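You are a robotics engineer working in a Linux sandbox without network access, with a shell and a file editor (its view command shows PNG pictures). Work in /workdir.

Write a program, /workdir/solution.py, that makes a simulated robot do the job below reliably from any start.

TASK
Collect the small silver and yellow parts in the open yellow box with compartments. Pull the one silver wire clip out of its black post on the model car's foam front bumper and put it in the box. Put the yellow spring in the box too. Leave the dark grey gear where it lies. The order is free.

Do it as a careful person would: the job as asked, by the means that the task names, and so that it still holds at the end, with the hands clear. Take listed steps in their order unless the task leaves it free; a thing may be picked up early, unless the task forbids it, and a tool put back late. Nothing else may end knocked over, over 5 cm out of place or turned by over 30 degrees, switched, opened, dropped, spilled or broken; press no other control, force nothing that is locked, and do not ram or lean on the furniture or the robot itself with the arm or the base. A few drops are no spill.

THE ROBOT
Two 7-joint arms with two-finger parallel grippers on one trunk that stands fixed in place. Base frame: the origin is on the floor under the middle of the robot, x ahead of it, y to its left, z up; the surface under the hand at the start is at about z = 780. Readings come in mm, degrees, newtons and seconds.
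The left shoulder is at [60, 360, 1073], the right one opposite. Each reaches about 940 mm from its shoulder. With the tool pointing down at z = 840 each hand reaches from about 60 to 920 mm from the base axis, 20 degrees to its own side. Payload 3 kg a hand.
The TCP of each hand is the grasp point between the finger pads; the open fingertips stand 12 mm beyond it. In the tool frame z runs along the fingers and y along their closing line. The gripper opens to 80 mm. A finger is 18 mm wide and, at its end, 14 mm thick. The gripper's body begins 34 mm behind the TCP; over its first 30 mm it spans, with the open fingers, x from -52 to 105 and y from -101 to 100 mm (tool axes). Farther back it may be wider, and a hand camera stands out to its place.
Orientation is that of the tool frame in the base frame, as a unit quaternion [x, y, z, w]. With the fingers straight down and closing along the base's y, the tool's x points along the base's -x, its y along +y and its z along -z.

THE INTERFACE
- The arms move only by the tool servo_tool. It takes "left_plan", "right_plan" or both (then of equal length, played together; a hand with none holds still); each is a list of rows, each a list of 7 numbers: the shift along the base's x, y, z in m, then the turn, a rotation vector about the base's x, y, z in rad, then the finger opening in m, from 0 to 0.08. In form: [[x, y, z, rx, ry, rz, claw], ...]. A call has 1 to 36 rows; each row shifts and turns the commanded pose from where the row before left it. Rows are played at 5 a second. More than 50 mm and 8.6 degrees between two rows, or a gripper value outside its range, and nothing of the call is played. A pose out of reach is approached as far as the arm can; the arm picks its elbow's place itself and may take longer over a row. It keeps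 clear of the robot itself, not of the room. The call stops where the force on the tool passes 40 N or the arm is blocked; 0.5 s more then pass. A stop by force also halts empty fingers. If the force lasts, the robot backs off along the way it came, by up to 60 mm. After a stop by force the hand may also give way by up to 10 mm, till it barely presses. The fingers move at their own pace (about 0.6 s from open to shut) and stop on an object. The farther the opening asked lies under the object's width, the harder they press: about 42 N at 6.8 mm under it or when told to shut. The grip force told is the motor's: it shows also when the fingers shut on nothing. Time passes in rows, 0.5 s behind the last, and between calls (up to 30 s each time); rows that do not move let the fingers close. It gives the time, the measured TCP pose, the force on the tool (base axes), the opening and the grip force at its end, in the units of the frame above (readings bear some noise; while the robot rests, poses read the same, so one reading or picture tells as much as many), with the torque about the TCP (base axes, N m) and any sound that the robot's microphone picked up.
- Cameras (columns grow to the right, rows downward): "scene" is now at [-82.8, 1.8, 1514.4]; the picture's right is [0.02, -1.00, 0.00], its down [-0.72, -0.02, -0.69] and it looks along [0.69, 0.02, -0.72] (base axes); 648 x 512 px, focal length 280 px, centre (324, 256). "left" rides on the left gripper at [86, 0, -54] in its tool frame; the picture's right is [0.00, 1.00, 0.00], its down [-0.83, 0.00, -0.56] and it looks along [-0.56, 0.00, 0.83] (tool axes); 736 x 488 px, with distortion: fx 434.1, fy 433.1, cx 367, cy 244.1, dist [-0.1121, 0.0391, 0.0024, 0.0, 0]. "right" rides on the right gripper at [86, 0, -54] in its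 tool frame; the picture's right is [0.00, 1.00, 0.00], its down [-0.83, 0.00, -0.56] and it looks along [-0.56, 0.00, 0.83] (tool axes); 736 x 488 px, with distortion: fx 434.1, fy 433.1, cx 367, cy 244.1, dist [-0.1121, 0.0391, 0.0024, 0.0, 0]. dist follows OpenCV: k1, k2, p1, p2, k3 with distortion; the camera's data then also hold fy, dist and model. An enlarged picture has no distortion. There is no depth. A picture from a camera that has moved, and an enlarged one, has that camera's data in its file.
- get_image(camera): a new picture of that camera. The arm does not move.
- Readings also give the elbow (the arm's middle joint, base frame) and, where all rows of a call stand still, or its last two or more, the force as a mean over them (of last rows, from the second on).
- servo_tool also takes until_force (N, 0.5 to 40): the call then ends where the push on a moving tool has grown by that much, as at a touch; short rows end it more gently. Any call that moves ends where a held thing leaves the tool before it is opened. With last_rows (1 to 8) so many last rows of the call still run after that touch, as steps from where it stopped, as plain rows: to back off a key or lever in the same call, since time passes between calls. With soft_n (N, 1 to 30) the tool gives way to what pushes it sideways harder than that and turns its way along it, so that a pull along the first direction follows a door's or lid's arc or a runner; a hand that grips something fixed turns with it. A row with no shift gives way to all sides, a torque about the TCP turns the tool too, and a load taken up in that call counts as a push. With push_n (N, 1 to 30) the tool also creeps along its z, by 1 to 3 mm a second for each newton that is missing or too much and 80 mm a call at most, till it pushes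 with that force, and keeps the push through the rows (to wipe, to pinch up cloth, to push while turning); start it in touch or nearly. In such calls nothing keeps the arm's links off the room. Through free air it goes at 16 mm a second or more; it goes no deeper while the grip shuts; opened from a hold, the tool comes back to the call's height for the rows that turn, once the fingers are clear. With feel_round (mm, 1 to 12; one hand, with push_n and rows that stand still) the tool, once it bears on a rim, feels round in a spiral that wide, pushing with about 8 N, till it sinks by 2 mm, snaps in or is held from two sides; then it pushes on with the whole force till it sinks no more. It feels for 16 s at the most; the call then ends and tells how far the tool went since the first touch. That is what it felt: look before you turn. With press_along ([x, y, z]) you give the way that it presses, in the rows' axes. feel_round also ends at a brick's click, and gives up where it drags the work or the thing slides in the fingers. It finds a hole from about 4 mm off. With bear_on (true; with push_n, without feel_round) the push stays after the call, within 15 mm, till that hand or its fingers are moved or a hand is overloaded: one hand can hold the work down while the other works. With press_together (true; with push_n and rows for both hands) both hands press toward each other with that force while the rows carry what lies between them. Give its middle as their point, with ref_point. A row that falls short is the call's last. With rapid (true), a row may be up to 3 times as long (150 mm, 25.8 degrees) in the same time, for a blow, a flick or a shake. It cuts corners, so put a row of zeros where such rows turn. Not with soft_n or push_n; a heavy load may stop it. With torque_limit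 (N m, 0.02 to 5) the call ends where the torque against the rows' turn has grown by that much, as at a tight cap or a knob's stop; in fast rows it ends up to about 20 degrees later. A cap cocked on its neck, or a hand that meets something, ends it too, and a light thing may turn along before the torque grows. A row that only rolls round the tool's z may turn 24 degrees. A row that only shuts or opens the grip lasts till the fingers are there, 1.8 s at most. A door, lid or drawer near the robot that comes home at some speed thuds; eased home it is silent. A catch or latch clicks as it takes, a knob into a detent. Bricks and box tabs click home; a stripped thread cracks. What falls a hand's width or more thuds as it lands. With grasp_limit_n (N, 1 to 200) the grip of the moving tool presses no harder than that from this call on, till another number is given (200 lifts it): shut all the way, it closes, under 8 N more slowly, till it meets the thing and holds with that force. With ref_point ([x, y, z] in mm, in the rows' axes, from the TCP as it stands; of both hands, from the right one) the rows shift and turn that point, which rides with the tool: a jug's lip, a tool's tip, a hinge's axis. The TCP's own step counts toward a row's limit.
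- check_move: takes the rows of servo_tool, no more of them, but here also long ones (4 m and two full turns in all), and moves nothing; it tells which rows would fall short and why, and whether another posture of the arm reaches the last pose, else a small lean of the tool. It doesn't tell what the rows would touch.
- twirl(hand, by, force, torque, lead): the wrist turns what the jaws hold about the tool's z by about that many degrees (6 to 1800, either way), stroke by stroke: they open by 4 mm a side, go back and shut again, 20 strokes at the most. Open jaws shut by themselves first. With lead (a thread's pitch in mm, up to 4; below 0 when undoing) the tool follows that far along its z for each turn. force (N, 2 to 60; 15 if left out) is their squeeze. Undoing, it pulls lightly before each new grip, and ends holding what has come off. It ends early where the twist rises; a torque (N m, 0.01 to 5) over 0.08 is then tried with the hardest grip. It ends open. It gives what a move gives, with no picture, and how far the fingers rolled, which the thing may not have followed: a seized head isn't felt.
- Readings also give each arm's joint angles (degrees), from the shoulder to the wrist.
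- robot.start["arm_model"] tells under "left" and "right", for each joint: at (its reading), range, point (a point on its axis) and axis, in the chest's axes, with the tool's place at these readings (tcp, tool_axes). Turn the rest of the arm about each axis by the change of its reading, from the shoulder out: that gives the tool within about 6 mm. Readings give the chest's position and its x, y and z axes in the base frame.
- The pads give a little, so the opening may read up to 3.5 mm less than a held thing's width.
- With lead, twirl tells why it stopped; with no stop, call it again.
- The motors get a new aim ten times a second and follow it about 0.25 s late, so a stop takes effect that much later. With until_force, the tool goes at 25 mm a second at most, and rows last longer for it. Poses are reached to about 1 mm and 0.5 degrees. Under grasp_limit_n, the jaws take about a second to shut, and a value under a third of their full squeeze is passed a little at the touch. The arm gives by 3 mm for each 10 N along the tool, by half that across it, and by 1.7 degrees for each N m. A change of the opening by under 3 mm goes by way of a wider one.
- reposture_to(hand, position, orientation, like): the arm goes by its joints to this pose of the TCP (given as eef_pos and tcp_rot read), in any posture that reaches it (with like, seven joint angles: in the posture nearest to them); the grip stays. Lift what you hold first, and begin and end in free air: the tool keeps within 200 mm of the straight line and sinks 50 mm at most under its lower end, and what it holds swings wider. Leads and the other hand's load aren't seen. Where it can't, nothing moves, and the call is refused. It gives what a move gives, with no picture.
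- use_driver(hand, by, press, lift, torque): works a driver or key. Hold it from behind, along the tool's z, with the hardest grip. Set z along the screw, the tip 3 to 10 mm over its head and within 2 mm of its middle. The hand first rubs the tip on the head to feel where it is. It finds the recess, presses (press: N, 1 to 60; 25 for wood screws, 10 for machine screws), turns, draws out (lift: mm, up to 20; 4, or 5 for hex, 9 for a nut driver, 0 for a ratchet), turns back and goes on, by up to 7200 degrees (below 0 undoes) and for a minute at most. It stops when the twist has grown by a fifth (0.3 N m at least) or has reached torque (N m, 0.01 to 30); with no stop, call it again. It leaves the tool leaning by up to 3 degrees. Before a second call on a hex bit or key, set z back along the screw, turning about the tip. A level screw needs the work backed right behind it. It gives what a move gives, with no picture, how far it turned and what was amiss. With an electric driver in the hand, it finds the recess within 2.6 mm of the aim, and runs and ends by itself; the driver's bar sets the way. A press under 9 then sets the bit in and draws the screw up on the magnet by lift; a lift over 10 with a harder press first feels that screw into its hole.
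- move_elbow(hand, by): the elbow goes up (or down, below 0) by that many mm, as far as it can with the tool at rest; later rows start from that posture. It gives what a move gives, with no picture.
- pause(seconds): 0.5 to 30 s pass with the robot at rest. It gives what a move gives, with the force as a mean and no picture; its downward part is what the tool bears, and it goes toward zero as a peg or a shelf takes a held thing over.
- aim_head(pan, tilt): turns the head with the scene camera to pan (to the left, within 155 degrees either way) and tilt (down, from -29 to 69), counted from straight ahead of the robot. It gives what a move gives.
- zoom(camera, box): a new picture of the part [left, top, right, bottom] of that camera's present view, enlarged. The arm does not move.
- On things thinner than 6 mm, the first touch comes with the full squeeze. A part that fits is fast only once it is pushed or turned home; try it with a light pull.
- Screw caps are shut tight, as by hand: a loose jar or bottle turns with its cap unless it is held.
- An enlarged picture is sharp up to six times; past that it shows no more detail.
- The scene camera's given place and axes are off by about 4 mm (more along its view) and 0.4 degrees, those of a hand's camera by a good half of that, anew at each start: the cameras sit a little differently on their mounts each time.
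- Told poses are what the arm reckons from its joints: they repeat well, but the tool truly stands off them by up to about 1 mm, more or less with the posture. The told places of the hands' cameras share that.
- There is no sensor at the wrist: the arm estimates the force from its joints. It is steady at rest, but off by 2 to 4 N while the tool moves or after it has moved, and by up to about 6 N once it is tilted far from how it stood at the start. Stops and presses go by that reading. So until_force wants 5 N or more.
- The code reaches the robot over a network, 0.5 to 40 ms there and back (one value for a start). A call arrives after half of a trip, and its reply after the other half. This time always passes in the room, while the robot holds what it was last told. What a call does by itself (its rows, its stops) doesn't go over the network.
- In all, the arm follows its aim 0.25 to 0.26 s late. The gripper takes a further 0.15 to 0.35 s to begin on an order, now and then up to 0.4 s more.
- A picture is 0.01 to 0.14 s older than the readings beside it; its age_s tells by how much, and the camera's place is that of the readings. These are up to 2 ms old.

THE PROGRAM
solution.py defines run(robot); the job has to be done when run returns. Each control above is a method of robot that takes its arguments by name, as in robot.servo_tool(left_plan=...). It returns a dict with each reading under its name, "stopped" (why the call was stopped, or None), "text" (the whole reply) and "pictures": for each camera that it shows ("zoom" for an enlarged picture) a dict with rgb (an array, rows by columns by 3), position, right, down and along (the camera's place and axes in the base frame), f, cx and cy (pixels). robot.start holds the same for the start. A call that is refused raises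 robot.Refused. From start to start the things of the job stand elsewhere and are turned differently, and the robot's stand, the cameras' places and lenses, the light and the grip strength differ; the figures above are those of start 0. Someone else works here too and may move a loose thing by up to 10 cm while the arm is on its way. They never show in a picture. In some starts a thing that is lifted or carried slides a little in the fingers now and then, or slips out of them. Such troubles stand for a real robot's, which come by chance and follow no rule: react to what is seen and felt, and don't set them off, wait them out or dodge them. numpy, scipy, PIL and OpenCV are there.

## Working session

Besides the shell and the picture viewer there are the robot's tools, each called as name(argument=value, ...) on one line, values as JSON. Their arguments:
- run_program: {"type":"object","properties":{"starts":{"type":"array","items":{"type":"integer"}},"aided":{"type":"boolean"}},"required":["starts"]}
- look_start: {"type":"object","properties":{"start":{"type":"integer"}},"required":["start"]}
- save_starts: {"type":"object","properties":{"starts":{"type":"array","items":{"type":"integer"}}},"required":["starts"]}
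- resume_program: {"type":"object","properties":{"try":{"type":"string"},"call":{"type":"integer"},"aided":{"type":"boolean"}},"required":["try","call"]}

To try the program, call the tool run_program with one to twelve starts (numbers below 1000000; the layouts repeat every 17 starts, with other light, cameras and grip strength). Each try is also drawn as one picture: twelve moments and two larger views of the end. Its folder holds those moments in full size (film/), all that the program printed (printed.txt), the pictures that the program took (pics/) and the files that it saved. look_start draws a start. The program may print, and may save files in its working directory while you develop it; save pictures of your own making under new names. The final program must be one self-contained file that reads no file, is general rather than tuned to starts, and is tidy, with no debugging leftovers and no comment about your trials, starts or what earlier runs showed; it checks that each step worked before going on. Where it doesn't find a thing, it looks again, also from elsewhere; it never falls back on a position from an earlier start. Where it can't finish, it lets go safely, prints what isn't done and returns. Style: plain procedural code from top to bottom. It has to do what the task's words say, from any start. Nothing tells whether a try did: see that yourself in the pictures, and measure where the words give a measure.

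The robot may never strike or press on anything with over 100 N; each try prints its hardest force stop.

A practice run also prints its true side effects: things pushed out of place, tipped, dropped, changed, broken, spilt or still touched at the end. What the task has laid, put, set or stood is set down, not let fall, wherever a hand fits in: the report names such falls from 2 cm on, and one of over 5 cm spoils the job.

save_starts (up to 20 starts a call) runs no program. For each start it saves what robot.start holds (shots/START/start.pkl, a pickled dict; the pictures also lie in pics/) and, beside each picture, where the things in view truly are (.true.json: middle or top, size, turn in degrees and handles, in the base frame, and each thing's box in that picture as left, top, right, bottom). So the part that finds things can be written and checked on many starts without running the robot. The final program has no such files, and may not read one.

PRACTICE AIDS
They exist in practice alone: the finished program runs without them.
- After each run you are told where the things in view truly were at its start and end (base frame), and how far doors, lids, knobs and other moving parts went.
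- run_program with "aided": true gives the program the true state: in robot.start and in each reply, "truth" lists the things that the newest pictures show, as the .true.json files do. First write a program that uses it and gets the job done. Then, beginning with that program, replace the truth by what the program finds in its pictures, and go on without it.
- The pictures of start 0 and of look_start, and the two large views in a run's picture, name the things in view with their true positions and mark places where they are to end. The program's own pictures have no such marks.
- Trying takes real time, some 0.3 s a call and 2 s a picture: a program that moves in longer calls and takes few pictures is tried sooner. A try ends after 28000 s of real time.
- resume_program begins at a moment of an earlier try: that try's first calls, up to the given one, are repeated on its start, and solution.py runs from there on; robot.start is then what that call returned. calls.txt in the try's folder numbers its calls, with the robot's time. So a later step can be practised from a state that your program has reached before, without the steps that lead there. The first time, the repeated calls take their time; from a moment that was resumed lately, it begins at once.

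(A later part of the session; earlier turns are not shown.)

View /workdir/v/a.png

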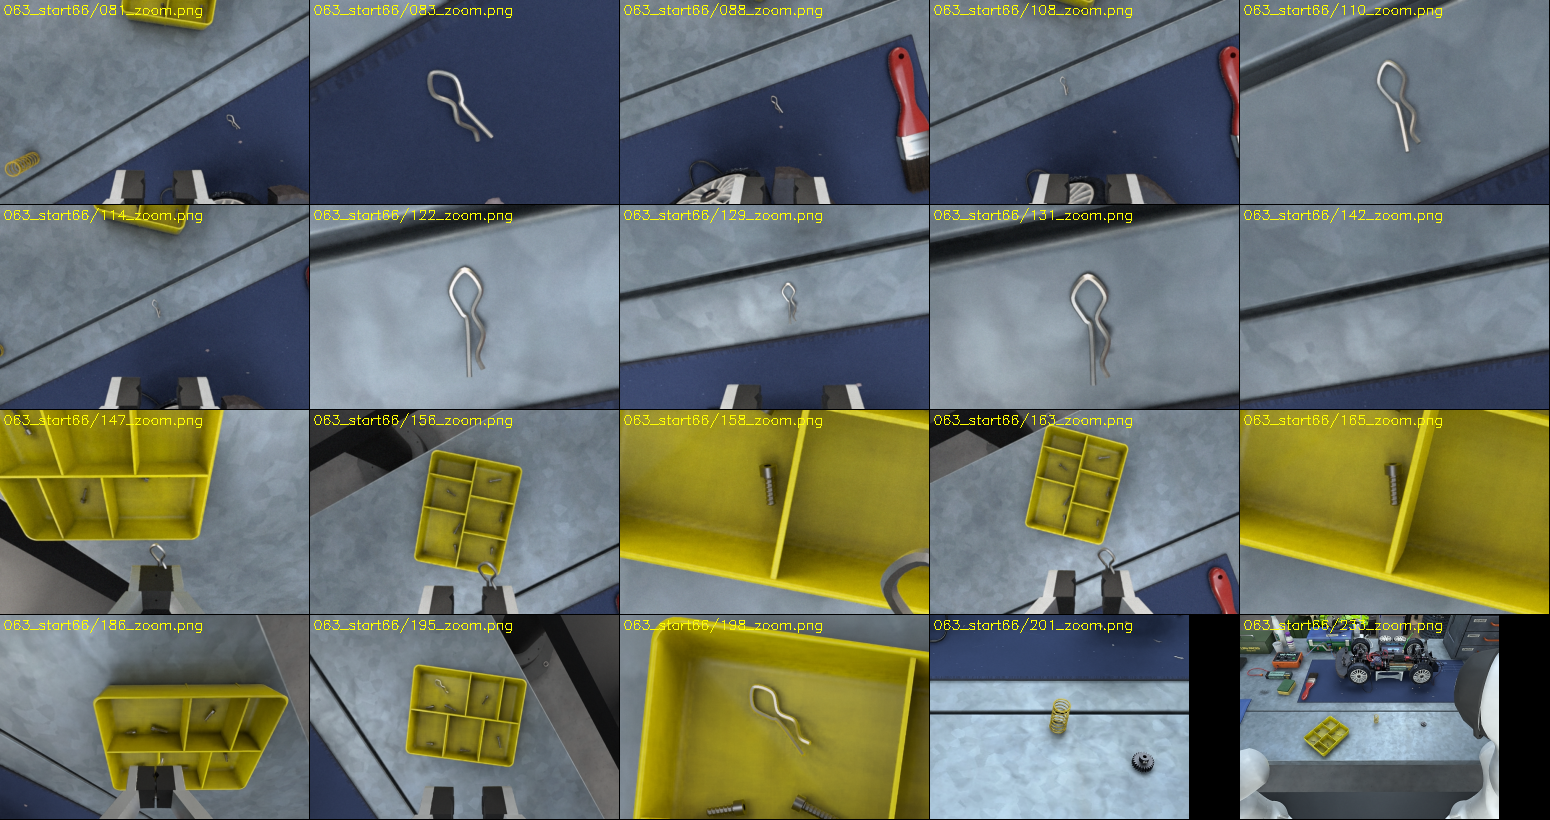

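run_program(starts=[77,78,79,80,81,82,83,84,85,86,87,88], aided=false)

```text
start 77: the program ran to its end; ended at 160 s after 115 calls; force stops 0; side effects: none; picture: runs/064_start77/film.png
truly, at the start (base frame, mm): parts tray middle [389.0, 305.0, 795.0], turned -29.0 degrees; shock spring middle [470.0, -110.0, 802.0], turned -90.0 degrees; rear left body pad middle [700.0, -284.0, 955.0], turned to -0.0 degrees (shut -12.0, open 12.0); rear left wheel nut middle [650.0, -226.0, 880.0], turned -90.0 degrees; rear left wheel hub middle [662.0, -226.0, 880.0], turned to 0.0 degrees (shut 0.0, open 360.0); rear left wheel middle [672.0, -226.0, 880.0], turned -90.0 degrees; rear left tyre warmer middle [671.0, -226.0, 879.0], turned -90.0 degrees; socket screw middle [457.0, 324.0, 786.0], turned -25.0 degrees; left battery strap middle [753.0, -115.0, 881.0], turned to -0.0 degrees (shut 0.0, open 100.0); black battery plug middle [738.0, -54.0, 888.0], turned -90.0 degrees; black battery lead middle [786.0, -31.0, 923.0]; socket screw middle [434.0, 271.0, 786.0], turned -14.0 degrees; battery pack middle [753.0, -120.0, 867.0], turned -90.0 degrees; motor fan rotor middle [729.0, 0.0, 876.0], turned to 0.0 degrees (shut 0.0, open 360.0); dusting brush middle [680.0, 390.0, 791.0], turned -4.0 degrees; red battery lead middle [825.0, -43.0, 911.0]
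truly, at the end (base frame, mm): body clip middle [410.0, 245.0, 787.0], turned -108.0 degrees; parts tray middle [389.0, 305.0, 795.0], turned -29.0 degrees; shock spring middle [401.0, 258.0, 797.0], turned 147.0 degrees; socket screw middle [354.0, 362.0, 786.0], turned 82.0 degrees; socket screw middle [409.0, 355.0, 786.0], turned 152.0 degrees; hex driver middle [647.0, -534.0, 792.0], turned 4.0 degrees; hex driver middle [650.0, -502.0, 792.0], turned 1.0 degrees; wheel wrench middle [610.0, -610.0, 793.0], turned -6.0 degrees; hex driver middle [653.0, -470.0, 792.0], turned -2.0 degrees; socket screw middle [457.0, 324.0, 786.0], turned -25.0 degrees; socket screw middle [351.0, 293.0, 786.0], turned 37.0 degrees; microfibre cloth middle [411.0, 829.0, 783.0], its own corners [[234.0, 987.0, 783.0], [255.0, 664.0, 784.0], [578.0, 678.0, 783.0], [557.0, 1000.0, 785.0]], 100% lying open; sponge middle [660.0, 510.0, 796.0]; socket screw middle [405.0, 283.0, 786.0], turned 132.0 degrees; socket screw middle [434.0, 271.0, 786.0], turned -14.0 degrees; pliers middle [661.0, -678.0, 788.0], turned 5.0 degrees
truly, parts that move: rear left body pad turns from -12 (shut) to 12 (open) degrees: -0 at the start, -0 to -0 on the way, -0 at the end; rear left wheel hub turns from 0 (shut) to 360 (open) degrees: 0 at the start, 0 to 0 on the way, 0 at the end; left battery strap turns from 0 (shut) to 100 (open) degrees: -0 at the start, -0 to -0 on the way, -0 at the end; motor fan rotor turns from 0 (shut) to 360 (open) degrees: 0 at the start, 0 to 0 on the way, -0 at the end; right battery strap turns from 0 (shut) to 100 (open) degrees: -0 at the start, -0 to -0 on the way, -0 at the end; front left body pad turns from -12 (shut) to 12 (open) degrees: -0 at the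 start, -0 to 0.2 on the way, 0.2 at the end; front left wheel hub turns from 0 (shut) to 360 (open) degrees: -0 at the start, -0 to -0 on the way, -0 at the end; front left steering knuckle turns from -18 (shut) to 18 (open) degrees: 0 at the start, 0 to 0 on the way, 0 at the end

start 78: the program ran to its end; ended at 110 s after 84 calls; force stops 0; side effects: none; picture: runs/064_start78/film.png
truly, at the start (base frame, mm): front left body pad middle [790.0, 87.0, 922.0], turned to -0.0 degrees (shut -12.0, open 12.0); body clip middle [786.0, 87.0, 912.0], turned -90.0 degrees; parts tray middle [391.0, 5.0, 795.0], turned 128.0 degrees; shock spring middle [520.0, -210.0, 802.0], turned -90.0 degrees; rear left wheel nut middle [700.0, -326.0, 880.0], turned -90.0 degrees; rear left wheel hub middle [712.0, -326.0, 880.0], turned to 0.0 degrees (shut 0.0, open 360.0); rear left wheel middle [722.0, -326.0, 880.0], turned -90.0 degrees; rear left tyre warmer middle [722.0, -326.0, 879.0], turned -90.0 degrees; pinion gear middle [460.0, -310.0, 787.0], turned -90.0 degrees; black battery plug middle [789.0, -154.0, 888.0], turned -90.0 degrees; left battery strap middle [804.0, -215.0, 881.0], turned to -0.0 degrees (shut 0.0, open 100.0); battery pack middle [804.0, -220.0, 867.0], turned -90.0 degrees; motor fan rotor middle [779.0, -100.0, 876.0], turned to 0.0 degrees (shut 0.0, open 360.0); front left wheel nut middle [700.0, 4.0, 880.0], turned -90.0 degrees; black battery lead middle [836.0, -131.0, 923.0]; leaf crumb middle [715.0, -296.0, 784.0], turned -112.0 degrees
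truly, at the end (base frame, mm): front left body pad middle [790.0, 87.0, 922.0], turned to 1.2 degrees (shut -12.0, open 12.0); body clip middle [399.0, 41.0, 785.0], turned -143.0 degrees; parts tray middle [391.0, 5.0, 795.0], turned 128.0 degrees; shock spring middle [374.0, -14.0, 806.0], turned -71.0 degrees; microfibre cloth middle [461.0, 729.0, 783.0], its own corners [[284.0, 887.0, 783.0], [305.0, 564.0, 784.0], [627.0, 578.0, 783.0], [607.0, 900.0, 785.0]], 100% lying open; pinion gear middle [460.0, -310.0, 787.0], turned -90.0 degrees; hex driver middle [703.0, -570.0, 792.0], turned -2.0 degrees; hex driver middle [700.0, -602.0, 792.0], turned 1.0 degrees; hex driver middle [697.0, -634.0, 792.0], turned 4.0 degrees; wheel wrench middle [660.0, -710.0, 793.0], turned -6.0 degrees; rear left wheel nut middle [700.0, -326.0, 880.0], turned -90.0 degrees
truly, parts that move: front left body pad turns from -12 (shut) to 12 (open) degrees: -0 at the start, -0 to 1.2 on the way, 1.2 at the end; rear left wheel hub turns from 0 (shut) to 360 (open) degrees: 0 at the start, 0 to 0 on the way, 0 at the end; left battery strap turns from 0 (shut) to 100 (open) degrees: -0 at the start, -0 to -0 on the way, -0 at the end; motor fan rotor turns from 0 (shut) to 360 (open) degrees: 0 at the start, 0 to 0 on the way, -0 at the end; rear left body pad turns from -12 (shut) to 12 (open) degrees: -0 at the start, -0 to -0 on the way, -0 at the end; front left wheel hub turns from 0 (shut) to 360 (open) degrees: -0 at the start, -0 to -0 on the way, -0 at the end; front left steering knuckle turns from -18 (shut) to 18 (open) degrees: 0 at the start, 0 to 0 on the way, 0 at the end; car power button slides from 0 (shut) to 2 (open) mm: -0 at the start, -0 to -0 on the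 way, -0 at the end

start 79: the program ran to its end; ended at 115 s after 85 calls; force stops 0; side effects: none; picture: runs/064_start79/film.png
truly, at the start (base frame, mm): front left body pad middle [790.0, 137.0, 922.0], turned to -0.0 degrees (shut -12.0, open 12.0); body clip middle [786.0, 137.0, 912.0], turned -90.0 degrees; parts tray middle [408.0, 225.0, 795.0], turned -19.0 degrees; shock spring middle [520.0, -160.0, 802.0], turned -90.0 degrees; rear left wheel nut middle [700.0, -276.0, 880.0], turned -90.0 degrees; rear left wheel hub middle [712.0, -276.0, 880.0], turned to 0.0 degrees (shut 0.0, open 360.0); rear left wheel middle [722.0, -276.0, 880.0], turned -90.0 degrees; rear left tyre warmer middle [722.0, -276.0, 879.0], turned -90.0 degrees; front left wheel nut middle [700.0, 54.0, 880.0], turned -90.0 degrees; black battery plug middle [789.0, -104.0, 888.0], turned -90.0 degrees; front left wheel hub middle [712.0, 54.0, 880.0], turned to -0.0 degrees (shut 0.0, open 360.0); rear left body pad middle [750.0, -334.0, 955.0], turned to -0.0 degrees (shut -12.0, open 12.0); motor fan rotor middle [779.0, -50.0, 876.0], turned to 0.0 degrees (shut 0.0, open 360.0); front left wheel middle [722.0, 54.0, 880.0], turned -90.0 degrees; front left tyre warmer middle [722.0, 54.0, 879.0], turned -90.0 degrees; front left steering knuckle middle [732.0, 54.0, 882.0], turned to 0.0 degrees (shut -18.0, open 18.0)
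truly, at the end (base frame, mm): front left body pad middle [790.0, 137.0, 922.0], turned to 5.4 degrees (shut -12.0, open 12.0); body clip middle [439.0, 178.0, 785.0], turned 159.0 degrees; parts tray middle [408.0, 225.0, 795.0], turned -18.0 degrees; shock spring middle [409.0, 245.0, 806.0], turned -48.0 degrees; microfibre cloth middle [461.0, 779.0, 783.0], its own corners [[284.0, 937.0, 783.0], [305.0, 614.0, 784.0], [627.0, 628.0, 783.0], [607.0, 950.0, 785.0]], 100% lying open; hex driver middle [697.0, -584.0, 792.0], turned 4.0 degrees; hex driver middle [700.0, -552.0, 792.0], turned 1.0 degrees; hex driver middle [703.0, -520.0, 792.0], turned -2.0 degrees; socket screw middle [419.0, 278.0, 786.0], turned 163.0 degrees; socket screw middle [362.0, 275.0, 786.0], turned 93.0 degrees; wheel wrench middle [660.0, -660.0, 793.0], turned -6.0 degrees; pinion gear middle [460.0, -260.0, 787.0], turned -90.0 degrees; socket screw middle [471.0, 256.0, 786.0], turned -14.0 degrees; sponge middle [710.0, 460.0, 796.0]
truly, parts that move: front left body pad turns from -12 (shut) to 12 (open) degrees: -0 at the start, -0 to 5.4 on the way, 5.4 at the end; rear left wheel hub turns from 0 (shut) to 360 (open) degrees: 0 at the start, 0 to 0 on the way, 0 at the end; front left wheel hub turns from 0 (shut) to 360 (open) degrees: -0 at the start, -0 to -0 on the way, -0 at the end; rear left body pad turns from -12 (shut) to 12 (open) degrees: -0 at the start, -0 to -0 on the way, -0 at the end; motor fan rotor turns from 0 (shut) to 360 (open) degrees: 0 at the start, 0 to 0 on the way, -0 at the end; front left steering knuckle turns from -18 (shut) to 18 (open) degrees: 0 at the start, 0 to 0 on the way, 0 at the end; middle body pad turns from -4 (shut) to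 44 (open) degrees: -0 at the start, -0 to -0 on the way, -0 at the end; car power button slides from 0 (shut) to 2 (open) mm: -0 at the start, -0 to -0 on the way, -0 at the end

start 80: the program ran to its end; ended at 203 s after 165 calls; force stops 0; side effects: none; picture: runs/064_start80/film.png
truly, at the start (base frame, mm): front left body pad middle [790.0, 87.0, 922.0], turned to -0.0 degrees (shut -12.0, open 12.0); body clip middle [786.0, 87.0, 912.0], turned -90.0 degrees; parts tray middle [428.0, -19.0, 795.0], turned -13.0 degrees; shock spring middle [520.0, -210.0, 802.0], turned -90.0 degrees; rear left wheel nut middle [700.0, -326.0, 880.0], turned -90.0 degrees; rear left wheel hub middle [711.0, -326.0, 880.0], turned to 0.0 degrees (shut 0.0, open 360.0); rear left wheel middle [722.0, -326.0, 880.0], turned -90.0 degrees; rear left body pad middle [750.0, -384.0, 955.0], turned to -0.0 degrees (shut -12.0, open 12.0); rear left tyre warmer middle [721.0, -326.0, 879.0], turned -90.0 degrees; pinion gear middle [460.0, -310.0, 787.0], turned -90.0 degrees; socket screw middle [487.0, 19.0, 786.0], turned -8.0 degrees; front left wheel nut middle [700.0, 4.0, 880.0], turned -90.0 degrees; black battery plug middle [788.0, -154.0, 888.0], turned -90.0 degrees; left battery strap middle [803.0, -215.0, 881.0], turned to -0.0 degrees (shut 0.0, open 100.0); dry grass stalk middle [647.0, -398.0, 784.0], turned -112.0 degrees; front left wheel hub middle [712.0, 4.0, 880.0], turned to -0.0 degrees (shut 0.0, open 360.0)
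truly, at the end (base frame, mm): front left body pad middle [790.0, 87.0, 922.0], turned to 3.9 degrees (shut -12.0, open 12.0); body clip middle [463.0, -57.0, 785.0], turned 165.0 degrees; parts tray middle [428.0, -19.0, 795.0], turned -13.0 degrees; shock spring middle [426.0, 2.0, 806.0], turned -43.0 degrees; microfibre cloth middle [461.0, 729.0, 783.0], its own corners [[284.0, 887.0, 783.0], [305.0, 564.0, 784.0], [628.0, 578.0, 783.0], [607.0, 900.0, 785.0]], 100% lying open; pinion gear middle [460.0, -310.0, 787.0], turned -90.0 degrees; hex driver middle [703.0, -570.0, 792.0], turned -2.0 degrees; hex driver middle [700.0, -602.0, 792.0], turned 1.0 degrees; hex driver middle [697.0, -634.0, 792.0], turned 4.0 degrees; wheel wrench middle [660.0, -710.0, 793.0], turned -6.0 degrees; rear left wheel nut middle [700.0, -326.0, 880.0], turned -90.0 degrees
truly, parts that move: front left body pad turns from -12 (shut) to 12 (open) degrees: -0 at the start, -0 to 3.9 on the way, 3.9 at the end; rear left wheel hub turns from 0 (shut) to 360 (open) degrees: 0 at the start, 0 to 0 on the way, 0 at the end; rear left body pad turns from -12 (shut) to 12 (open) degrees: -0 at the start, -0 to -0 on the way, -0 at the end; left battery strap turns from 0 (shut) to 100 (open) degrees: -0 at the start, -0 to -0 on the way, -0 at the end; front left wheel hub turns from 0 (shut) to 360 (open) degrees: -0 at the start, -0 to -0 on the way, -0 at the end; front left steering knuckle turns from -18 (shut) to 18 (open) degrees: 0 at the start, 0 to 0 on the way, 0 at the end; motor fan rotor turns from 0 (shut) to 360 (open) degrees: 0 at the start, 0 to 0 on the way, -0 at the end; car power button slides from 0 (shut) to 2 (open) mm: -0 at the start, -0 to -0 on the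 way, -0 at the end

start 81: the program ran to its end; ended at 112 s after 85 calls; force stops 0; side effects: none; picture: runs/064_start81/film.png
truly, at the start (base frame, mm): front left body pad middle [840.0, 137.0, 922.0], turned to -0.0 degrees (shut -12.0, open 12.0); body clip middle [836.0, 137.0, 912.0], turned -90.0 degrees; parts tray middle [488.0, 160.0, 795.0], turned 118.0 degrees; shock spring middle [570.0, -160.0, 802.0], turned -90.0 degrees; rear left body pad middle [800.0, -334.0, 955.0], turned to -0.0 degrees (shut -12.0, open 12.0); rear left wheel nut middle [750.0, -276.0, 880.0], turned -90.0 degrees; rear left wheel hub middle [761.0, -276.0, 880.0], turned to 0.0 degrees (shut 0.0, open 360.0); rear left wheel middle [772.0, -276.0, 880.0], turned -90.0 degrees; rear left tyre warmer middle [771.0, -276.0, 879.0], turned -90.0 degrees; socket screw middle [468.0, 213.0, 786.0], turned 134.0 degrees; pinion gear middle [510.0, -260.0, 787.0], turned -90.0 degrees; socket screw middle [486.0, 186.0, 786.0], turned -81.0 degrees; black battery plug middle [838.0, -104.0, 888.0], turned -90.0 degrees; left battery strap middle [853.0, -165.0, 881.0], turned to -0.0 degrees (shut 0.0, open 100.0); socket screw middle [527.0, 149.0, 786.0], turned -176.0 degrees; battery pack middle [853.0, -170.0, 867.0], turned -90.0 degrees
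truly, at the end (base frame, mm): front left body pad middle [840.0, 137.0, 922.0], turned to -0.7 degrees (shut -12.0, open 12.0); body clip middle [503.0, 194.0, 785.0], turned -151.0 degrees; parts tray middle [488.0, 160.0, 795.0], turned 118.0 degrees; shock spring middle [470.0, 143.0, 806.0], turned -2.0 degrees; microfibre cloth middle [511.0, 779.0, 783.0], its own corners [[334.0, 937.0, 783.0], [355.0, 614.0, 784.0], [678.0, 628.0, 783.0], [657.0, 950.0, 785.0]], 100% lying open; hex driver middle [747.0, -584.0, 792.0], turned 4.0 degrees; hex driver middle [750.0, -552.0, 792.0], turned 1.0 degrees; pinion gear middle [510.0, -260.0, 787.0], turned -90.0 degrees; hex driver middle [753.0, -520.0, 792.0], turned -2.0 degrees
truly, parts that move: front left body pad turns from -12 (shut) to 12 (open) degrees: -0 at the start, -0.7 to -0 on the way, -0.7 at the end; rear left body pad turns from -12 (shut) to 12 (open) degrees: -0 at the start, -0 to -0 on the way, -0 at the end; rear left wheel hub turns from 0 (shut) to 360 (open) degrees: 0 at the start, 0 to 0 on the way, 0 at the end; left battery strap turns from 0 (shut) to 100 (open) degrees: -0 at the start, -0 to -0 on the way, -0 at the end; motor fan rotor turns from 0 (shut) to 360 (open) degrees: 0 at the start, 0 to 0 on the way, 0 at the end; front left wheel hub turns from 0 (shut) to 360 (open) degrees: -0 at the start, -0 to -0 on the way, -0 at the end; front left steering knuckle turns from -18 (shut) to 18 (open) degrees: 0 at the start, 0 to 0 on the way, 0 at the end; front right body pad turns from -12 (shut) to 12 (open) degrees: -0 at the start, -0 to -0 on the way, -0 at the end

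start 82: the program ran to its end; ended at 749 s after 592 calls; force stops 0; side effects: none; picture: runs/064_start82/film.png
truly, at the start (base frame, mm): front left body pad middle [790.0, 187.0, 922.0], turned to -0.0 degrees (shut -12.0, open 12.0); body clip middle [786.0, 187.0, 912.0], turned -90.0 degrees; parts tray middle [499.0, 105.0, 795.0], turned -84.0 degrees; shock spring middle [520.0, -110.0, 802.0], turned -90.0 degrees; rear left body pad middle [750.0, -284.0, 955.0], turned to -0.0 degrees (shut -12.0, open 12.0); rear left wheel nut middle [700.0, -226.0, 880.0], turned -90.0 degrees; rear left wheel hub middle [712.0, -226.0, 880.0], turned to 0.0 degrees (shut 0.0, open 360.0); rear left wheel middle [722.0, -226.0, 880.0], turned -90.0 degrees; rear left tyre warmer middle [721.0, -226.0, 879.0], turned -90.0 degrees; dusting brush middle [730.0, 390.0, 791.0], turned -4.0 degrees; black battery plug middle [788.0, -54.0, 888.0], turned -90.0 degrees; black battery lead middle [836.0, -31.0, 923.0]; front left wheel nut middle [700.0, 104.0, 880.0], turned -90.0 degrees; left battery strap middle [803.0, -115.0, 881.0], turned to -0.0 degrees (shut 0.0, open 100.0); front left wheel hub middle [712.0, 104.0, 880.0], turned to -0.0 degrees (shut 0.0, open 360.0); leaf crumb middle [671.0, 200.0, 784.0], turned -112.0 degrees
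truly, at the end (base frame, mm): body clip middle [477.0, 65.0, 787.0], turned 130.0 degrees; parts tray middle [499.0, 105.0, 795.0], turned -84.0 degrees; shock spring middle [519.0, 113.0, 806.0], turned -24.0 degrees; hex driver middle [697.0, -534.0, 792.0], turned 4.0 degrees; hex driver middle [700.0, -502.0, 792.0], turned 1.0 degrees; wheel wrench middle [660.0, -610.0, 793.0], turned -6.0 degrees; microfibre cloth middle [461.0, 829.0, 783.0], its own corners [[284.0, 987.0, 783.0], [305.0, 664.0, 784.0], [628.0, 678.0, 783.0], [607.0, 1000.0, 785.0]], 100% lying open; hex driver middle [703.0, -470.0, 792.0], turned -2.0 degrees; sponge middle [710.0, 510.0, 796.0]
truly, parts that move: front left body pad turns from -12 (shut) to 12 (open) degrees: -0 at the start, -0 to 7 on the way, 7 at the end; rear left body pad turns from -12 (shut) to 12 (open) degrees: -0 at the start, -0 to -0 on the way, -0 at the end; rear left wheel hub turns from 0 (shut) to 360 (open) degrees: 0 at the start, 0 to 0 on the way, 0 at the end; left battery strap turns from 0 (shut) to 100 (open) degrees: -0 at the start, -0 to -0 on the way, -0 at the end; front left wheel hub turns from 0 (shut) to 360 (open) degrees: -0 at the start, -0 to -0 on the way, -0 at the end; motor fan rotor turns from 0 (shut) to 360 (open) degrees: 0 at the start, 0 to 0 on the way, 0 at the end; front left steering knuckle turns from -18 (shut) to 18 (open) degrees: 0 at the start, 0 to 0 on the way, 0 at the end; middle body pad turns from -4 (shut) to 44 (open) degrees: -0 at the start, -0 to -0 on the way, -0 at the end

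start 83: the program ran to its end; ended at 115 s after 84 calls; force stops 0; side effects: none; picture: runs/064_start83/film.png
truly, at the start (base frame, mm): front left body pad middle [790.0, 137.0, 922.0], turned to -0.0 degrees (shut -12.0, open 12.0); body clip middle [786.0, 137.0, 912.0], turned -90.0 degrees; parts tray middle [389.0, 187.0, 795.0], turned -39.0 degrees; shock spring middle [520.0, -160.0, 802.0], turned -90.0 degrees; rear left wheel nut middle [700.0, -276.0, 880.0], turned -90.0 degrees; rear left wheel hub middle [711.0, -276.0, 880.0], turned to 0.0 degrees (shut 0.0, open 360.0); rear left wheel middle [722.0, -276.0, 880.0], turned -90.0 degrees; rear left body pad middle [750.0, -334.0, 955.0], turned to -0.0 degrees (shut -12.0, open 12.0); rear left tyre warmer middle [721.0, -276.0, 879.0], turned -90.0 degrees; pinion gear middle [460.0, -260.0, 787.0], turned -90.0 degrees; black battery plug middle [788.0, -104.0, 888.0], turned -90.0 degrees; left battery strap middle [803.0, -165.0, 881.0], turned to -0.0 degrees (shut 0.0, open 100.0); battery pack middle [803.0, -170.0, 867.0], turned -90.0 degrees; dry grass stalk middle [647.0, -348.0, 784.0], turned -112.0 degrees; leaf crumb middle [715.0, -246.0, 784.0], turned -112.0 degrees; motor fan rotor middle [779.0, -50.0, 876.0], turned to 0.0 degrees (shut 0.0, open 360.0)
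truly, at the end (base frame, mm): front left body pad middle [790.0, 137.0, 922.0], turned to -0.7 degrees (shut -12.0, open 12.0); body clip middle [400.0, 128.0, 785.0], turned 143.0 degrees; parts tray middle [389.0, 187.0, 795.0], turned -39.0 degrees; shock spring middle [396.0, 208.0, 806.0], turned -68.0 degrees; microfibre cloth middle [461.0, 779.0, 783.0], its own corners [[284.0, 937.0, 783.0], [305.0, 614.0, 784.0], [628.0, 628.0, 783.0], [607.0, 950.0, 785.0]], 100% lying open; hex driver middle [697.0, -584.0, 792.0], turned 4.0 degrees; hex driver middle [700.0, -552.0, 792.0], turned 1.0 degrees; hex driver middle [703.0, -520.0, 792.0], turned -2.0 degrees; wheel wrench middle [660.0, -660.0, 793.0], turned -6.0 degrees; pinion gear middle [460.0, -260.0, 787.0], turned -90.0 degrees; socket screw middle [364.0, 249.0, 786.0], turned 72.0 degrees; socket screw middle [417.0, 233.0, 786.0], turned 143.0 degrees; sponge middle [710.0, 460.0, 796.0]
truly, parts that move: front left body pad turns from -12 (shut) to 12 (open) degrees: -0 at the start, -0.7 to -0 on the way, -0.7 at the end; rear left wheel hub turns from 0 (shut) to 360 (open) degrees: 0 at the start, 0 to 0 on the way, 0 at the end; rear left body pad turns from -12 (shut) to 12 (open) degrees: -0 at the start, -0 to -0 on the way, -0 at the end; left battery strap turns from 0 (shut) to 100 (open) degrees: -0 at the start, -0 to -0 on the way, -0 at the end; motor fan rotor turns from 0 (shut) to 360 (open) degrees: 0 at the start, 0 to 0 on the way, 0 at the end; front left wheel hub turns from 0 (shut) to 360 (open) degrees: -0 at the start, -0 to -0 on the way, -0 at the end; front left steering knuckle turns from -18 (shut) to 18 (open) degrees: 0 at the start, 0 to 0 on the way, 0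 at the end; front right body pad turns from -12 (shut) to 12 (open) degrees: -0 at the start, -0 to -0 on the way, -0 at the end

start 84: the program ran to its end; ended at 119 s after 85 calls; force stops 0; side effects: none; picture: runs/064_start84/film.png
truly, at the start (base frame, mm): front left body pad middle [790.0, 87.0, 922.0], turned to -0.0 degrees (shut -12.0, open 12.0); body clip middle [786.0, 87.0, 912.0], turned -90.0 degrees; parts tray middle [361.0, -12.0, 795.0], turned -80.0 degrees; shock spring middle [520.0, -210.0, 802.0], turned -90.0 degrees; rear left body pad middle [750.0, -384.0, 955.0], turned to -0.0 degrees (shut -12.0, open 12.0); rear left wheel nut middle [700.0, -326.0, 880.0], turned -90.0 degrees; rear left wheel hub middle [711.0, -326.0, 880.0], turned to 0.0 degrees (shut 0.0, open 360.0); rear left wheel middle [722.0, -326.0, 880.0], turned -90.0 degrees; rear left tyre warmer middle [721.0, -326.0, 879.0], turned -90.0 degrees; black battery plug middle [788.0, -154.0, 888.0], turned -90.0 degrees; left battery strap middle [803.0, -215.0, 881.0], turned to -0.0 degrees (shut 0.0, open 100.0); black battery lead middle [836.0, -131.0, 923.0]; battery pack middle [803.0, -220.0, 867.0], turned -90.0 degrees; motor fan rotor middle [779.0, -100.0, 876.0], turned to 0.0 degrees (shut 0.0, open 360.0); red battery lead middle [875.0, -143.0, 911.0]; front left wheel nut middle [700.0, 4.0, 880.0], turned -90.0 degrees
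truly, at the end (base frame, mm): front left body pad middle [790.0, 87.0, 922.0], turned to -2.2 degrees (shut -12.0, open 12.0); body clip middle [332.0, -53.0, 785.0], turned -174.0 degrees; parts tray middle [361.0, -12.0, 795.0], turned -80.0 degrees; shock spring middle [379.0, -2.0, 806.0], turned -8.0 degrees; microfibre cloth middle [461.0, 729.0, 783.0], its own corners [[284.0, 887.0, 783.0], [305.0, 564.0, 784.0], [628.0, 578.0, 783.0], [607.0, 900.0, 785.0]], 100% lying open; pinion gear middle [460.0, -310.0, 787.0], turned -90.0 degrees; hex driver middle [703.0, -570.0, 792.0], turned -2.0 degrees; hex driver middle [700.0, -602.0, 792.0], turned 1.0 degrees; hex driver middle [697.0, -634.0, 792.0], turned 4.0 degrees; wheel wrench middle [660.0, -710.0, 793.0], turned -6.0 degrees; rear left wheel nut middle [700.0, -326.0, 880.0], turned -90.0 degrees
truly, parts that move: front left body pad turns from -12 (shut) to 12 (open) degrees: -0 at the start, -2.3 to -0 on the way, -2.2 at the end; rear left body pad turns from -12 (shut) to 12 (open) degrees: -0 at the start, -0 to -0 on the way, -0 at the end; rear left wheel hub turns from 0 (shut) to 360 (open) degrees: 0 at the start, 0 to 0 on the way, 0 at the end; left battery strap turns from 0 (shut) to 100 (open) degrees: -0 at the start, -0 to -0 on the way, -0 at the end; motor fan rotor turns from 0 (shut) to 360 (open) degrees: 0 at the start, 0 to 0 on the way, 0 at the end; front left wheel hub turns from 0 (shut) to 360 (open) degrees: -0 at the start, -0 to -0 on the way, -0 at the end; front left steering knuckle turns from -18 (shut) to 18 (open) degrees: 0 at the start, 0 to 0 on the way, 0 at the end; middle body pad turns from -4 (shut) to 44 (open) degrees: -0 at the start, -0 to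 -0 on the way, -0 at the end

start 85: the program ran to its end; ended at 115 s after 84 calls; force stops 0; side effects: none; picture: runs/064_start85/film.png
truly, at the start (base frame, mm): front left body pad middle [740.0, 187.0, 922.0], turned to -0.0 degrees (shut -12.0, open 12.0); body clip middle [736.0, 187.0, 912.0], turned -90.0 degrees; parts tray middle [382.0, 7.0, 795.0], turned -89.0 degrees; shock spring middle [470.0, -110.0, 802.0], turned -90.0 degrees; rear left body pad middle [700.0, -284.0, 955.0], turned to -0.0 degrees (shut -12.0, open 12.0); rear left wheel nut middle [650.0, -226.0, 880.0], turned -90.0 degrees; rear left wheel hub middle [662.0, -226.0, 880.0], turned to 0.0 degrees (shut 0.0, open 360.0); rear left wheel middle [672.0, -226.0, 880.0], turned -90.0 degrees; rear left tyre warmer middle [671.0, -226.0, 879.0], turned -90.0 degrees; left battery strap middle [753.0, -115.0, 881.0], turned to -0.0 degrees (shut 0.0, open 100.0); black battery plug middle [738.0, -54.0, 888.0], turned -90.0 degrees; battery pack middle [753.0, -120.0, 867.0], turned -90.0 degrees; black battery lead middle [786.0, -31.0, 923.0]; front left wheel nut middle [650.0, 104.0, 880.0], turned -90.0 degrees; dry grass stalk middle [597.0, -298.0, 784.0], turned -112.0 degrees; pinion gear middle [410.0, -210.0, 787.0], turned -90.0 degrees
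truly, at the end (base frame, mm): front left body pad middle [740.0, 187.0, 922.0], turned to 2.7 degrees (shut -12.0, open 12.0); body clip middle [355.0, -37.0, 785.0], turned -90.0 degrees; parts tray middle [382.0, 7.0, 795.0], turned -89.0 degrees; shock spring middle [402.0, 13.0, 806.0], turned -29.0 degrees; hex driver middle [647.0, -534.0, 792.0], turned 4.0 degrees; hex driver middle [650.0, -502.0, 792.0], turned 1.0 degrees; wheel wrench middle [610.0, -610.0, 793.0], turned -6.0 degrees; hex driver middle [653.0, -470.0, 792.0], turned -2.0 degrees; sponge middle [660.0, 510.0, 796.0]; microfibre cloth middle [411.0, 829.0, 783.0], its own corners [[234.0, 987.0, 783.0], [255.0, 664.0, 784.0], [578.0, 678.0, 783.0], [557.0, 1000.0, 785.0]], 100% lying open; pliers middle [661.0, -678.0, 788.0], turned 5.0 degrees; rear left body pad middle [700.0, -284.0, 955.0], turned to -0.0 degrees (shut -12.0, open 12.0)
truly, parts that move: front left body pad turns from -12 (shut) to 12 (open) degrees: -0 at the start, -0 to 2.7 on the way, 2.7 at the end; rear left body pad turns from -12 (shut) to 12 (open) degrees: -0 at the start, -0 to -0 on the way, -0 at the end; rear left wheel hub turns from 0 (shut) to 360 (open) degrees: 0 at the start, 0 to 0 on the way, 0 at the end; left battery strap turns from 0 (shut) to 100 (open) degrees: -0 at the start, -0 to -0 on the way, -0 at the end; front left wheel hub turns from 0 (shut) to 360 (open) degrees: -0 at the start, -0 to -0 on the way, -0 at the end; front left steering knuckle turns from -18 (shut) to 18 (open) degrees: 0 at the start, 0 to 0 on the way, 0 at the end; motor fan rotor turns from 0 (shut) to 360 (open) degrees: 0 at the start, 0 to 0 on the way, 0 at the end; middle body pad turns from -4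 (shut) to 44 (open) degrees: -0 at the start, -0 to -0 on the way, -0 at the end

start 86: the program ran to its end; ended at 107 s after 85 calls; force stops 0; side effects: none; picture: runs/064_start86/film.png
truly, at the start (base frame, mm): front left body pad middle [840.0, 87.0, 922.0], turned to -0.0 degrees (shut -12.0, open 12.0); body clip middle [836.0, 87.0, 912.0], turned -90.0 degrees; parts tray middle [479.0, 201.0, 795.0], turned 88.0 degrees; shock spring middle [570.0, -210.0, 802.0], turned -90.0 degrees; front left wheel nut middle [750.0, 4.0, 880.0], turned -90.0 degrees; black battery plug middle [839.0, -154.0, 888.0], turned -90.0 degrees; rear left wheel nut middle [750.0, -326.0, 880.0], turned -90.0 degrees; front left wheel hub middle [762.0, 4.0, 880.0], turned to -0.0 degrees (shut 0.0, open 360.0); motor fan rotor middle [829.0, -100.0, 876.0], turned to 0.0 degrees (shut 0.0, open 360.0); front left wheel middle [772.0, 4.0, 880.0], turned -90.0 degrees; rear left wheel hub middle [762.0, -326.0, 880.0], turned to 0.0 degrees (shut 0.0, open 360.0); front left tyre warmer middle [772.0, 4.0, 879.0], turned -90.0 degrees; rear left wheel middle [772.0, -326.0, 880.0], turned -90.0 degrees; front left steering knuckle middle [782.0, 4.0, 882.0], turned to 0.0 degrees (shut -18.0, open 18.0); rear left tyre warmer middle [772.0, -326.0, 879.0], turned -90.0 degrees; black battery lead middle [886.0, -131.0, 923.0]
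truly, at the end (base frame, mm): front left body pad middle [840.0, 87.0, 922.0], turned to 0.3 degrees (shut -12.0, open 12.0); body clip middle [519.0, 245.0, 785.0], turned -93.0 degrees; parts tray middle [479.0, 201.0, 795.0], turned 88.0 degrees; shock spring middle [460.0, 195.0, 806.0], turned -32.0 degrees; microfibre cloth middle [511.0, 729.0, 783.0], its own corners [[334.0, 887.0, 783.0], [355.0, 564.0, 784.0], [677.0, 578.0, 783.0], [657.0, 900.0, 785.0]], 100% lying open; pinion gear middle [510.0, -310.0, 787.0], turned -90.0 degrees; socket screw middle [431.0, 253.0, 786.0], turned 93.0 degrees; socket screw middle [489.0, 257.0, 786.0], turned 103.0 degrees; hex driver middle [750.0, -602.0, 792.0], turned 1.0 degrees; hex driver middle [753.0, -570.0, 792.0], turned -2.0 degrees; hex driver middle [747.0, -634.0, 792.0], turned 4.0 degrees
truly, parts that move: front left body pad turns from -12 (shut) to 12 (open) degrees: -0 at the start, -0 to 0.3 on the way, 0.3 at the end; front left wheel hub turns from 0 (shut) to 360 (open) degrees: -0 at the start, -0 to -0 on the way, -0 at the end; motor fan rotor turns from 0 (shut) to 360 (open) degrees: 0 at the start, 0 to 0 on the way, 0 at the end; rear left wheel hub turns from 0 (shut) to 360 (open) degrees: 0 at the start, 0 to 0 on the way, 0 at the end; front left steering knuckle turns from -18 (shut) to 18 (open) degrees: 0 at the start, 0 to 0 on the way, 0 at the end; middle body pad turns from -4 (shut) to 44 (open) degrees: -0 at the start, -0 to -0 on the way, -0 at the end; car power button slides from 0 (shut) to 2 (open) mm: -0 at the start, -0 to -0 on the way, -0 at the end; front right steering knuckle turns from -18 (shut) to 18 (open) degrees: -0 at the start, -0 to -0 on the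 way, -0 at the end

start 87: the program ran to its end; ended at 107 s after 85 calls; force stops 0; side effects: none; picture: runs/064_start87/film.png
truly, at the start (base frame, mm): front left body pad middle [790.0, 137.0, 922.0], turned to -0.0 degrees (shut -12.0, open 12.0); body clip middle [786.0, 137.0, 912.0], turned -90.0 degrees; parts tray middle [407.0, 228.0, 795.0], turned -42.0 degrees; shock spring middle [520.0, -160.0, 802.0], turned -90.0 degrees; front left wheel nut middle [700.0, 54.0, 880.0], turned -90.0 degrees; rear left wheel nut middle [700.0, -276.0, 880.0], turned -90.0 degrees; black battery plug middle [789.0, -104.0, 888.0], turned -90.0 degrees; front left wheel hub middle [712.0, 54.0, 880.0], turned to -0.0 degrees (shut 0.0, open 360.0); rear left body pad middle [750.0, -334.0, 955.0], turned to -0.0 degrees (shut -12.0, open 12.0); rear left wheel hub middle [712.0, -276.0, 880.0], turned to 0.0 degrees (shut 0.0, open 360.0); front left wheel middle [722.0, 54.0, 880.0], turned -90.0 degrees; rear left wheel middle [722.0, -276.0, 880.0], turned -90.0 degrees; motor fan rotor middle [779.0, -50.0, 876.0], turned to 0.0 degrees (shut 0.0, open 360.0); black battery lead middle [836.0, -81.0, 923.0]; dusting brush middle [730.0, 340.0, 791.0], turned -4.0 degrees; sponge middle [710.0, 460.0, 796.0]
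truly, at the end (base frame, mm): front left body pad middle [790.0, 137.0, 922.0], turned to -1.1 degrees (shut -12.0, open 12.0); body clip middle [411.0, 184.0, 785.0], turned -131.0 degrees; parts tray middle [407.0, 228.0, 795.0], turned -42.0 degrees; shock spring middle [417.0, 250.0, 806.0], turned -73.0 degrees; microfibre cloth middle [461.0, 779.0, 783.0], its own corners [[284.0, 937.0, 783.0], [305.0, 614.0, 784.0], [627.0, 628.0, 783.0], [607.0, 950.0, 785.0]], 100% lying open; socket screw middle [385.0, 292.0, 786.0], turned 69.0 degrees; hex driver middle [697.0, -584.0, 792.0], turned 4.0 degrees; hex driver middle [700.0, -552.0, 792.0], turned 1.0 degrees; hex driver middle [703.0, -520.0, 792.0], turned -2.0 degrees; socket screw middle [438.0, 272.0, 786.0], turned 140.0 degrees; wheel wrench middle [660.0, -660.0, 793.0], turned -6.0 degrees; pinion gear middle [460.0, -260.0, 787.0], turned -90.0 degrees; socket screw middle [367.0, 225.0, 786.0], turned 24.0 degrees; sponge middle [710.0, 460.0, 796.0]
truly, parts that move: front left body pad turns from -12 (shut) to 12 (open) degrees: -0 at the start, -1.3 to -0 on the way, -1.1 at the end; front left wheel hub turns from 0 (shut) to 360 (open) degrees: -0 at the start, -0 to -0 on the way, -0 at the end; rear left body pad turns from -12 (shut) to 12 (open) degrees: -0 at the start, -0 to -0 on the way, -0 at the end; rear left wheel hub turns from 0 (shut) to 360 (open) degrees: 0 at the start, 0 to 0 on the way, 0 at the end; motor fan rotor turns from 0 (shut) to 360 (open) degrees: 0 at the start, 0 to 0 on the way, 0 at the end; front left steering knuckle turns from -18 (shut) to 18 (open) degrees: 0 at the start, 0 to 0 on the way, 0 at the end; middle body pad turns from -4 (shut)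 to 44 (open) degrees: -0 at the start, -0 to -0 on the way, -0 at the end; car power button slides from 0 (shut) to 2 (open) mm: -0 at the start, -0 to -0 on the way, -0 at the end

start 88: the program ran to its end; ended at 117 s after 86 calls; force stops 0; side effects: none; picture: runs/064_start88/film.png
truly, at the start (base frame, mm): front left body pad middle [840.0, 137.0, 922.0], turned to -0.0 degrees (shut -12.0, open 12.0); body clip middle [836.0, 137.0, 912.0], turned -90.0 degrees; parts tray middle [416.0, -99.0, 795.0], turned -144.0 degrees; shock spring middle [570.0, -160.0, 802.0], turned -90.0 degrees; front left wheel nut middle [750.0, 54.0, 880.0], turned -90.0 degrees; pinion gear middle [510.0, -260.0, 787.0], turned -90.0 degrees; socket screw middle [405.0, -168.0, 786.0], turned -139.0 degrees; socket screw middle [453.0, -138.0, 786.0], turned 38.0 degrees; front left wheel hub middle [762.0, 54.0, 880.0], turned to -0.0 degrees (shut 0.0, open 360.0); front left wheel middle [772.0, 54.0, 880.0], turned -90.0 degrees; front left tyre warmer middle [772.0, 54.0, 879.0], turned -90.0 degrees; socket screw middle [483.0, -90.0, 786.0], turned -33.0 degrees; rear left wheel nut middle [750.0, -276.0, 880.0], turned -90.0 degrees; front left steering knuckle middle [782.0, 54.0, 882.0], turned to 0.0 degrees (shut -18.0, open 18.0); rear left body pad middle [800.0, -334.0, 955.0], turned to -0.0 degrees (shut -12.0, open 12.0); rear left wheel hub middle [762.0, -276.0, 880.0], turned to 0.0 degrees (shut 0.0, open 360.0)
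truly, at the end (base frame, mm): front left body pad middle [840.0, 137.0, 922.0], turned to 4.0 degrees (shut -12.0, open 12.0); body clip middle [370.0, -104.0, 785.0], turned -159.0 degrees; parts tray middle [416.0, -99.0, 795.0], turned -144.0 degrees; shock spring middle [436.0, -116.0, 806.0], turned -84.0 degrees; microfibre cloth middle [511.0, 779.0, 783.0], its own corners [[334.0, 937.0, 783.0], [355.0, 614.0, 784.0], [677.0, 628.0, 783.0], [657.0, 950.0, 785.0]], 100% lying open; hex driver middle [747.0, -584.0, 792.0], turned 4.0 degrees; hex driver middle [750.0, -552.0, 792.0], turned 1.0 degrees; pinion gear middle [510.0, -260.0, 787.0], turned -90.0 degrees; hex driver middle [753.0, -520.0, 792.0], turned -2.0 degrees
truly, parts that move: front left body pad turns from -12 (shut) to 12 (open) degrees: -0 at the start, -0 to 4 on the way, 4 at the end; front left wheel hub turns from 0 (shut) to 360 (open) degrees: -0 at the start, -0 to -0 on the way, -0 at the end; front left steering knuckle turns from -18 (shut) to 18 (open) degrees: 0 at the start, 0 to 0 on the way, 0 at the end; rear left body pad turns from -12 (shut) to 12 (open) degrees: -0 at the start, -0 to -0 on the way, -0 at the end; rear left wheel hub turns from 0 (shut) to 360 (open) degrees: 0 at the start, 0 to 0 on the way, 0 at the end; motor fan rotor turns from 0 (shut) to 360 (open) degrees: 0 at the start, 0 to 0 on the way, -0 at the end; front right steering knuckle turns from -18 (shut) to 18 (open) degrees: -0 at the start, -0 to -0 on the way, -0 at the end; left battery strap turns from 0 (shut) to 100 (open) degrees: -0 at the start, -0 to -0 on the way, -0 at the end
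```

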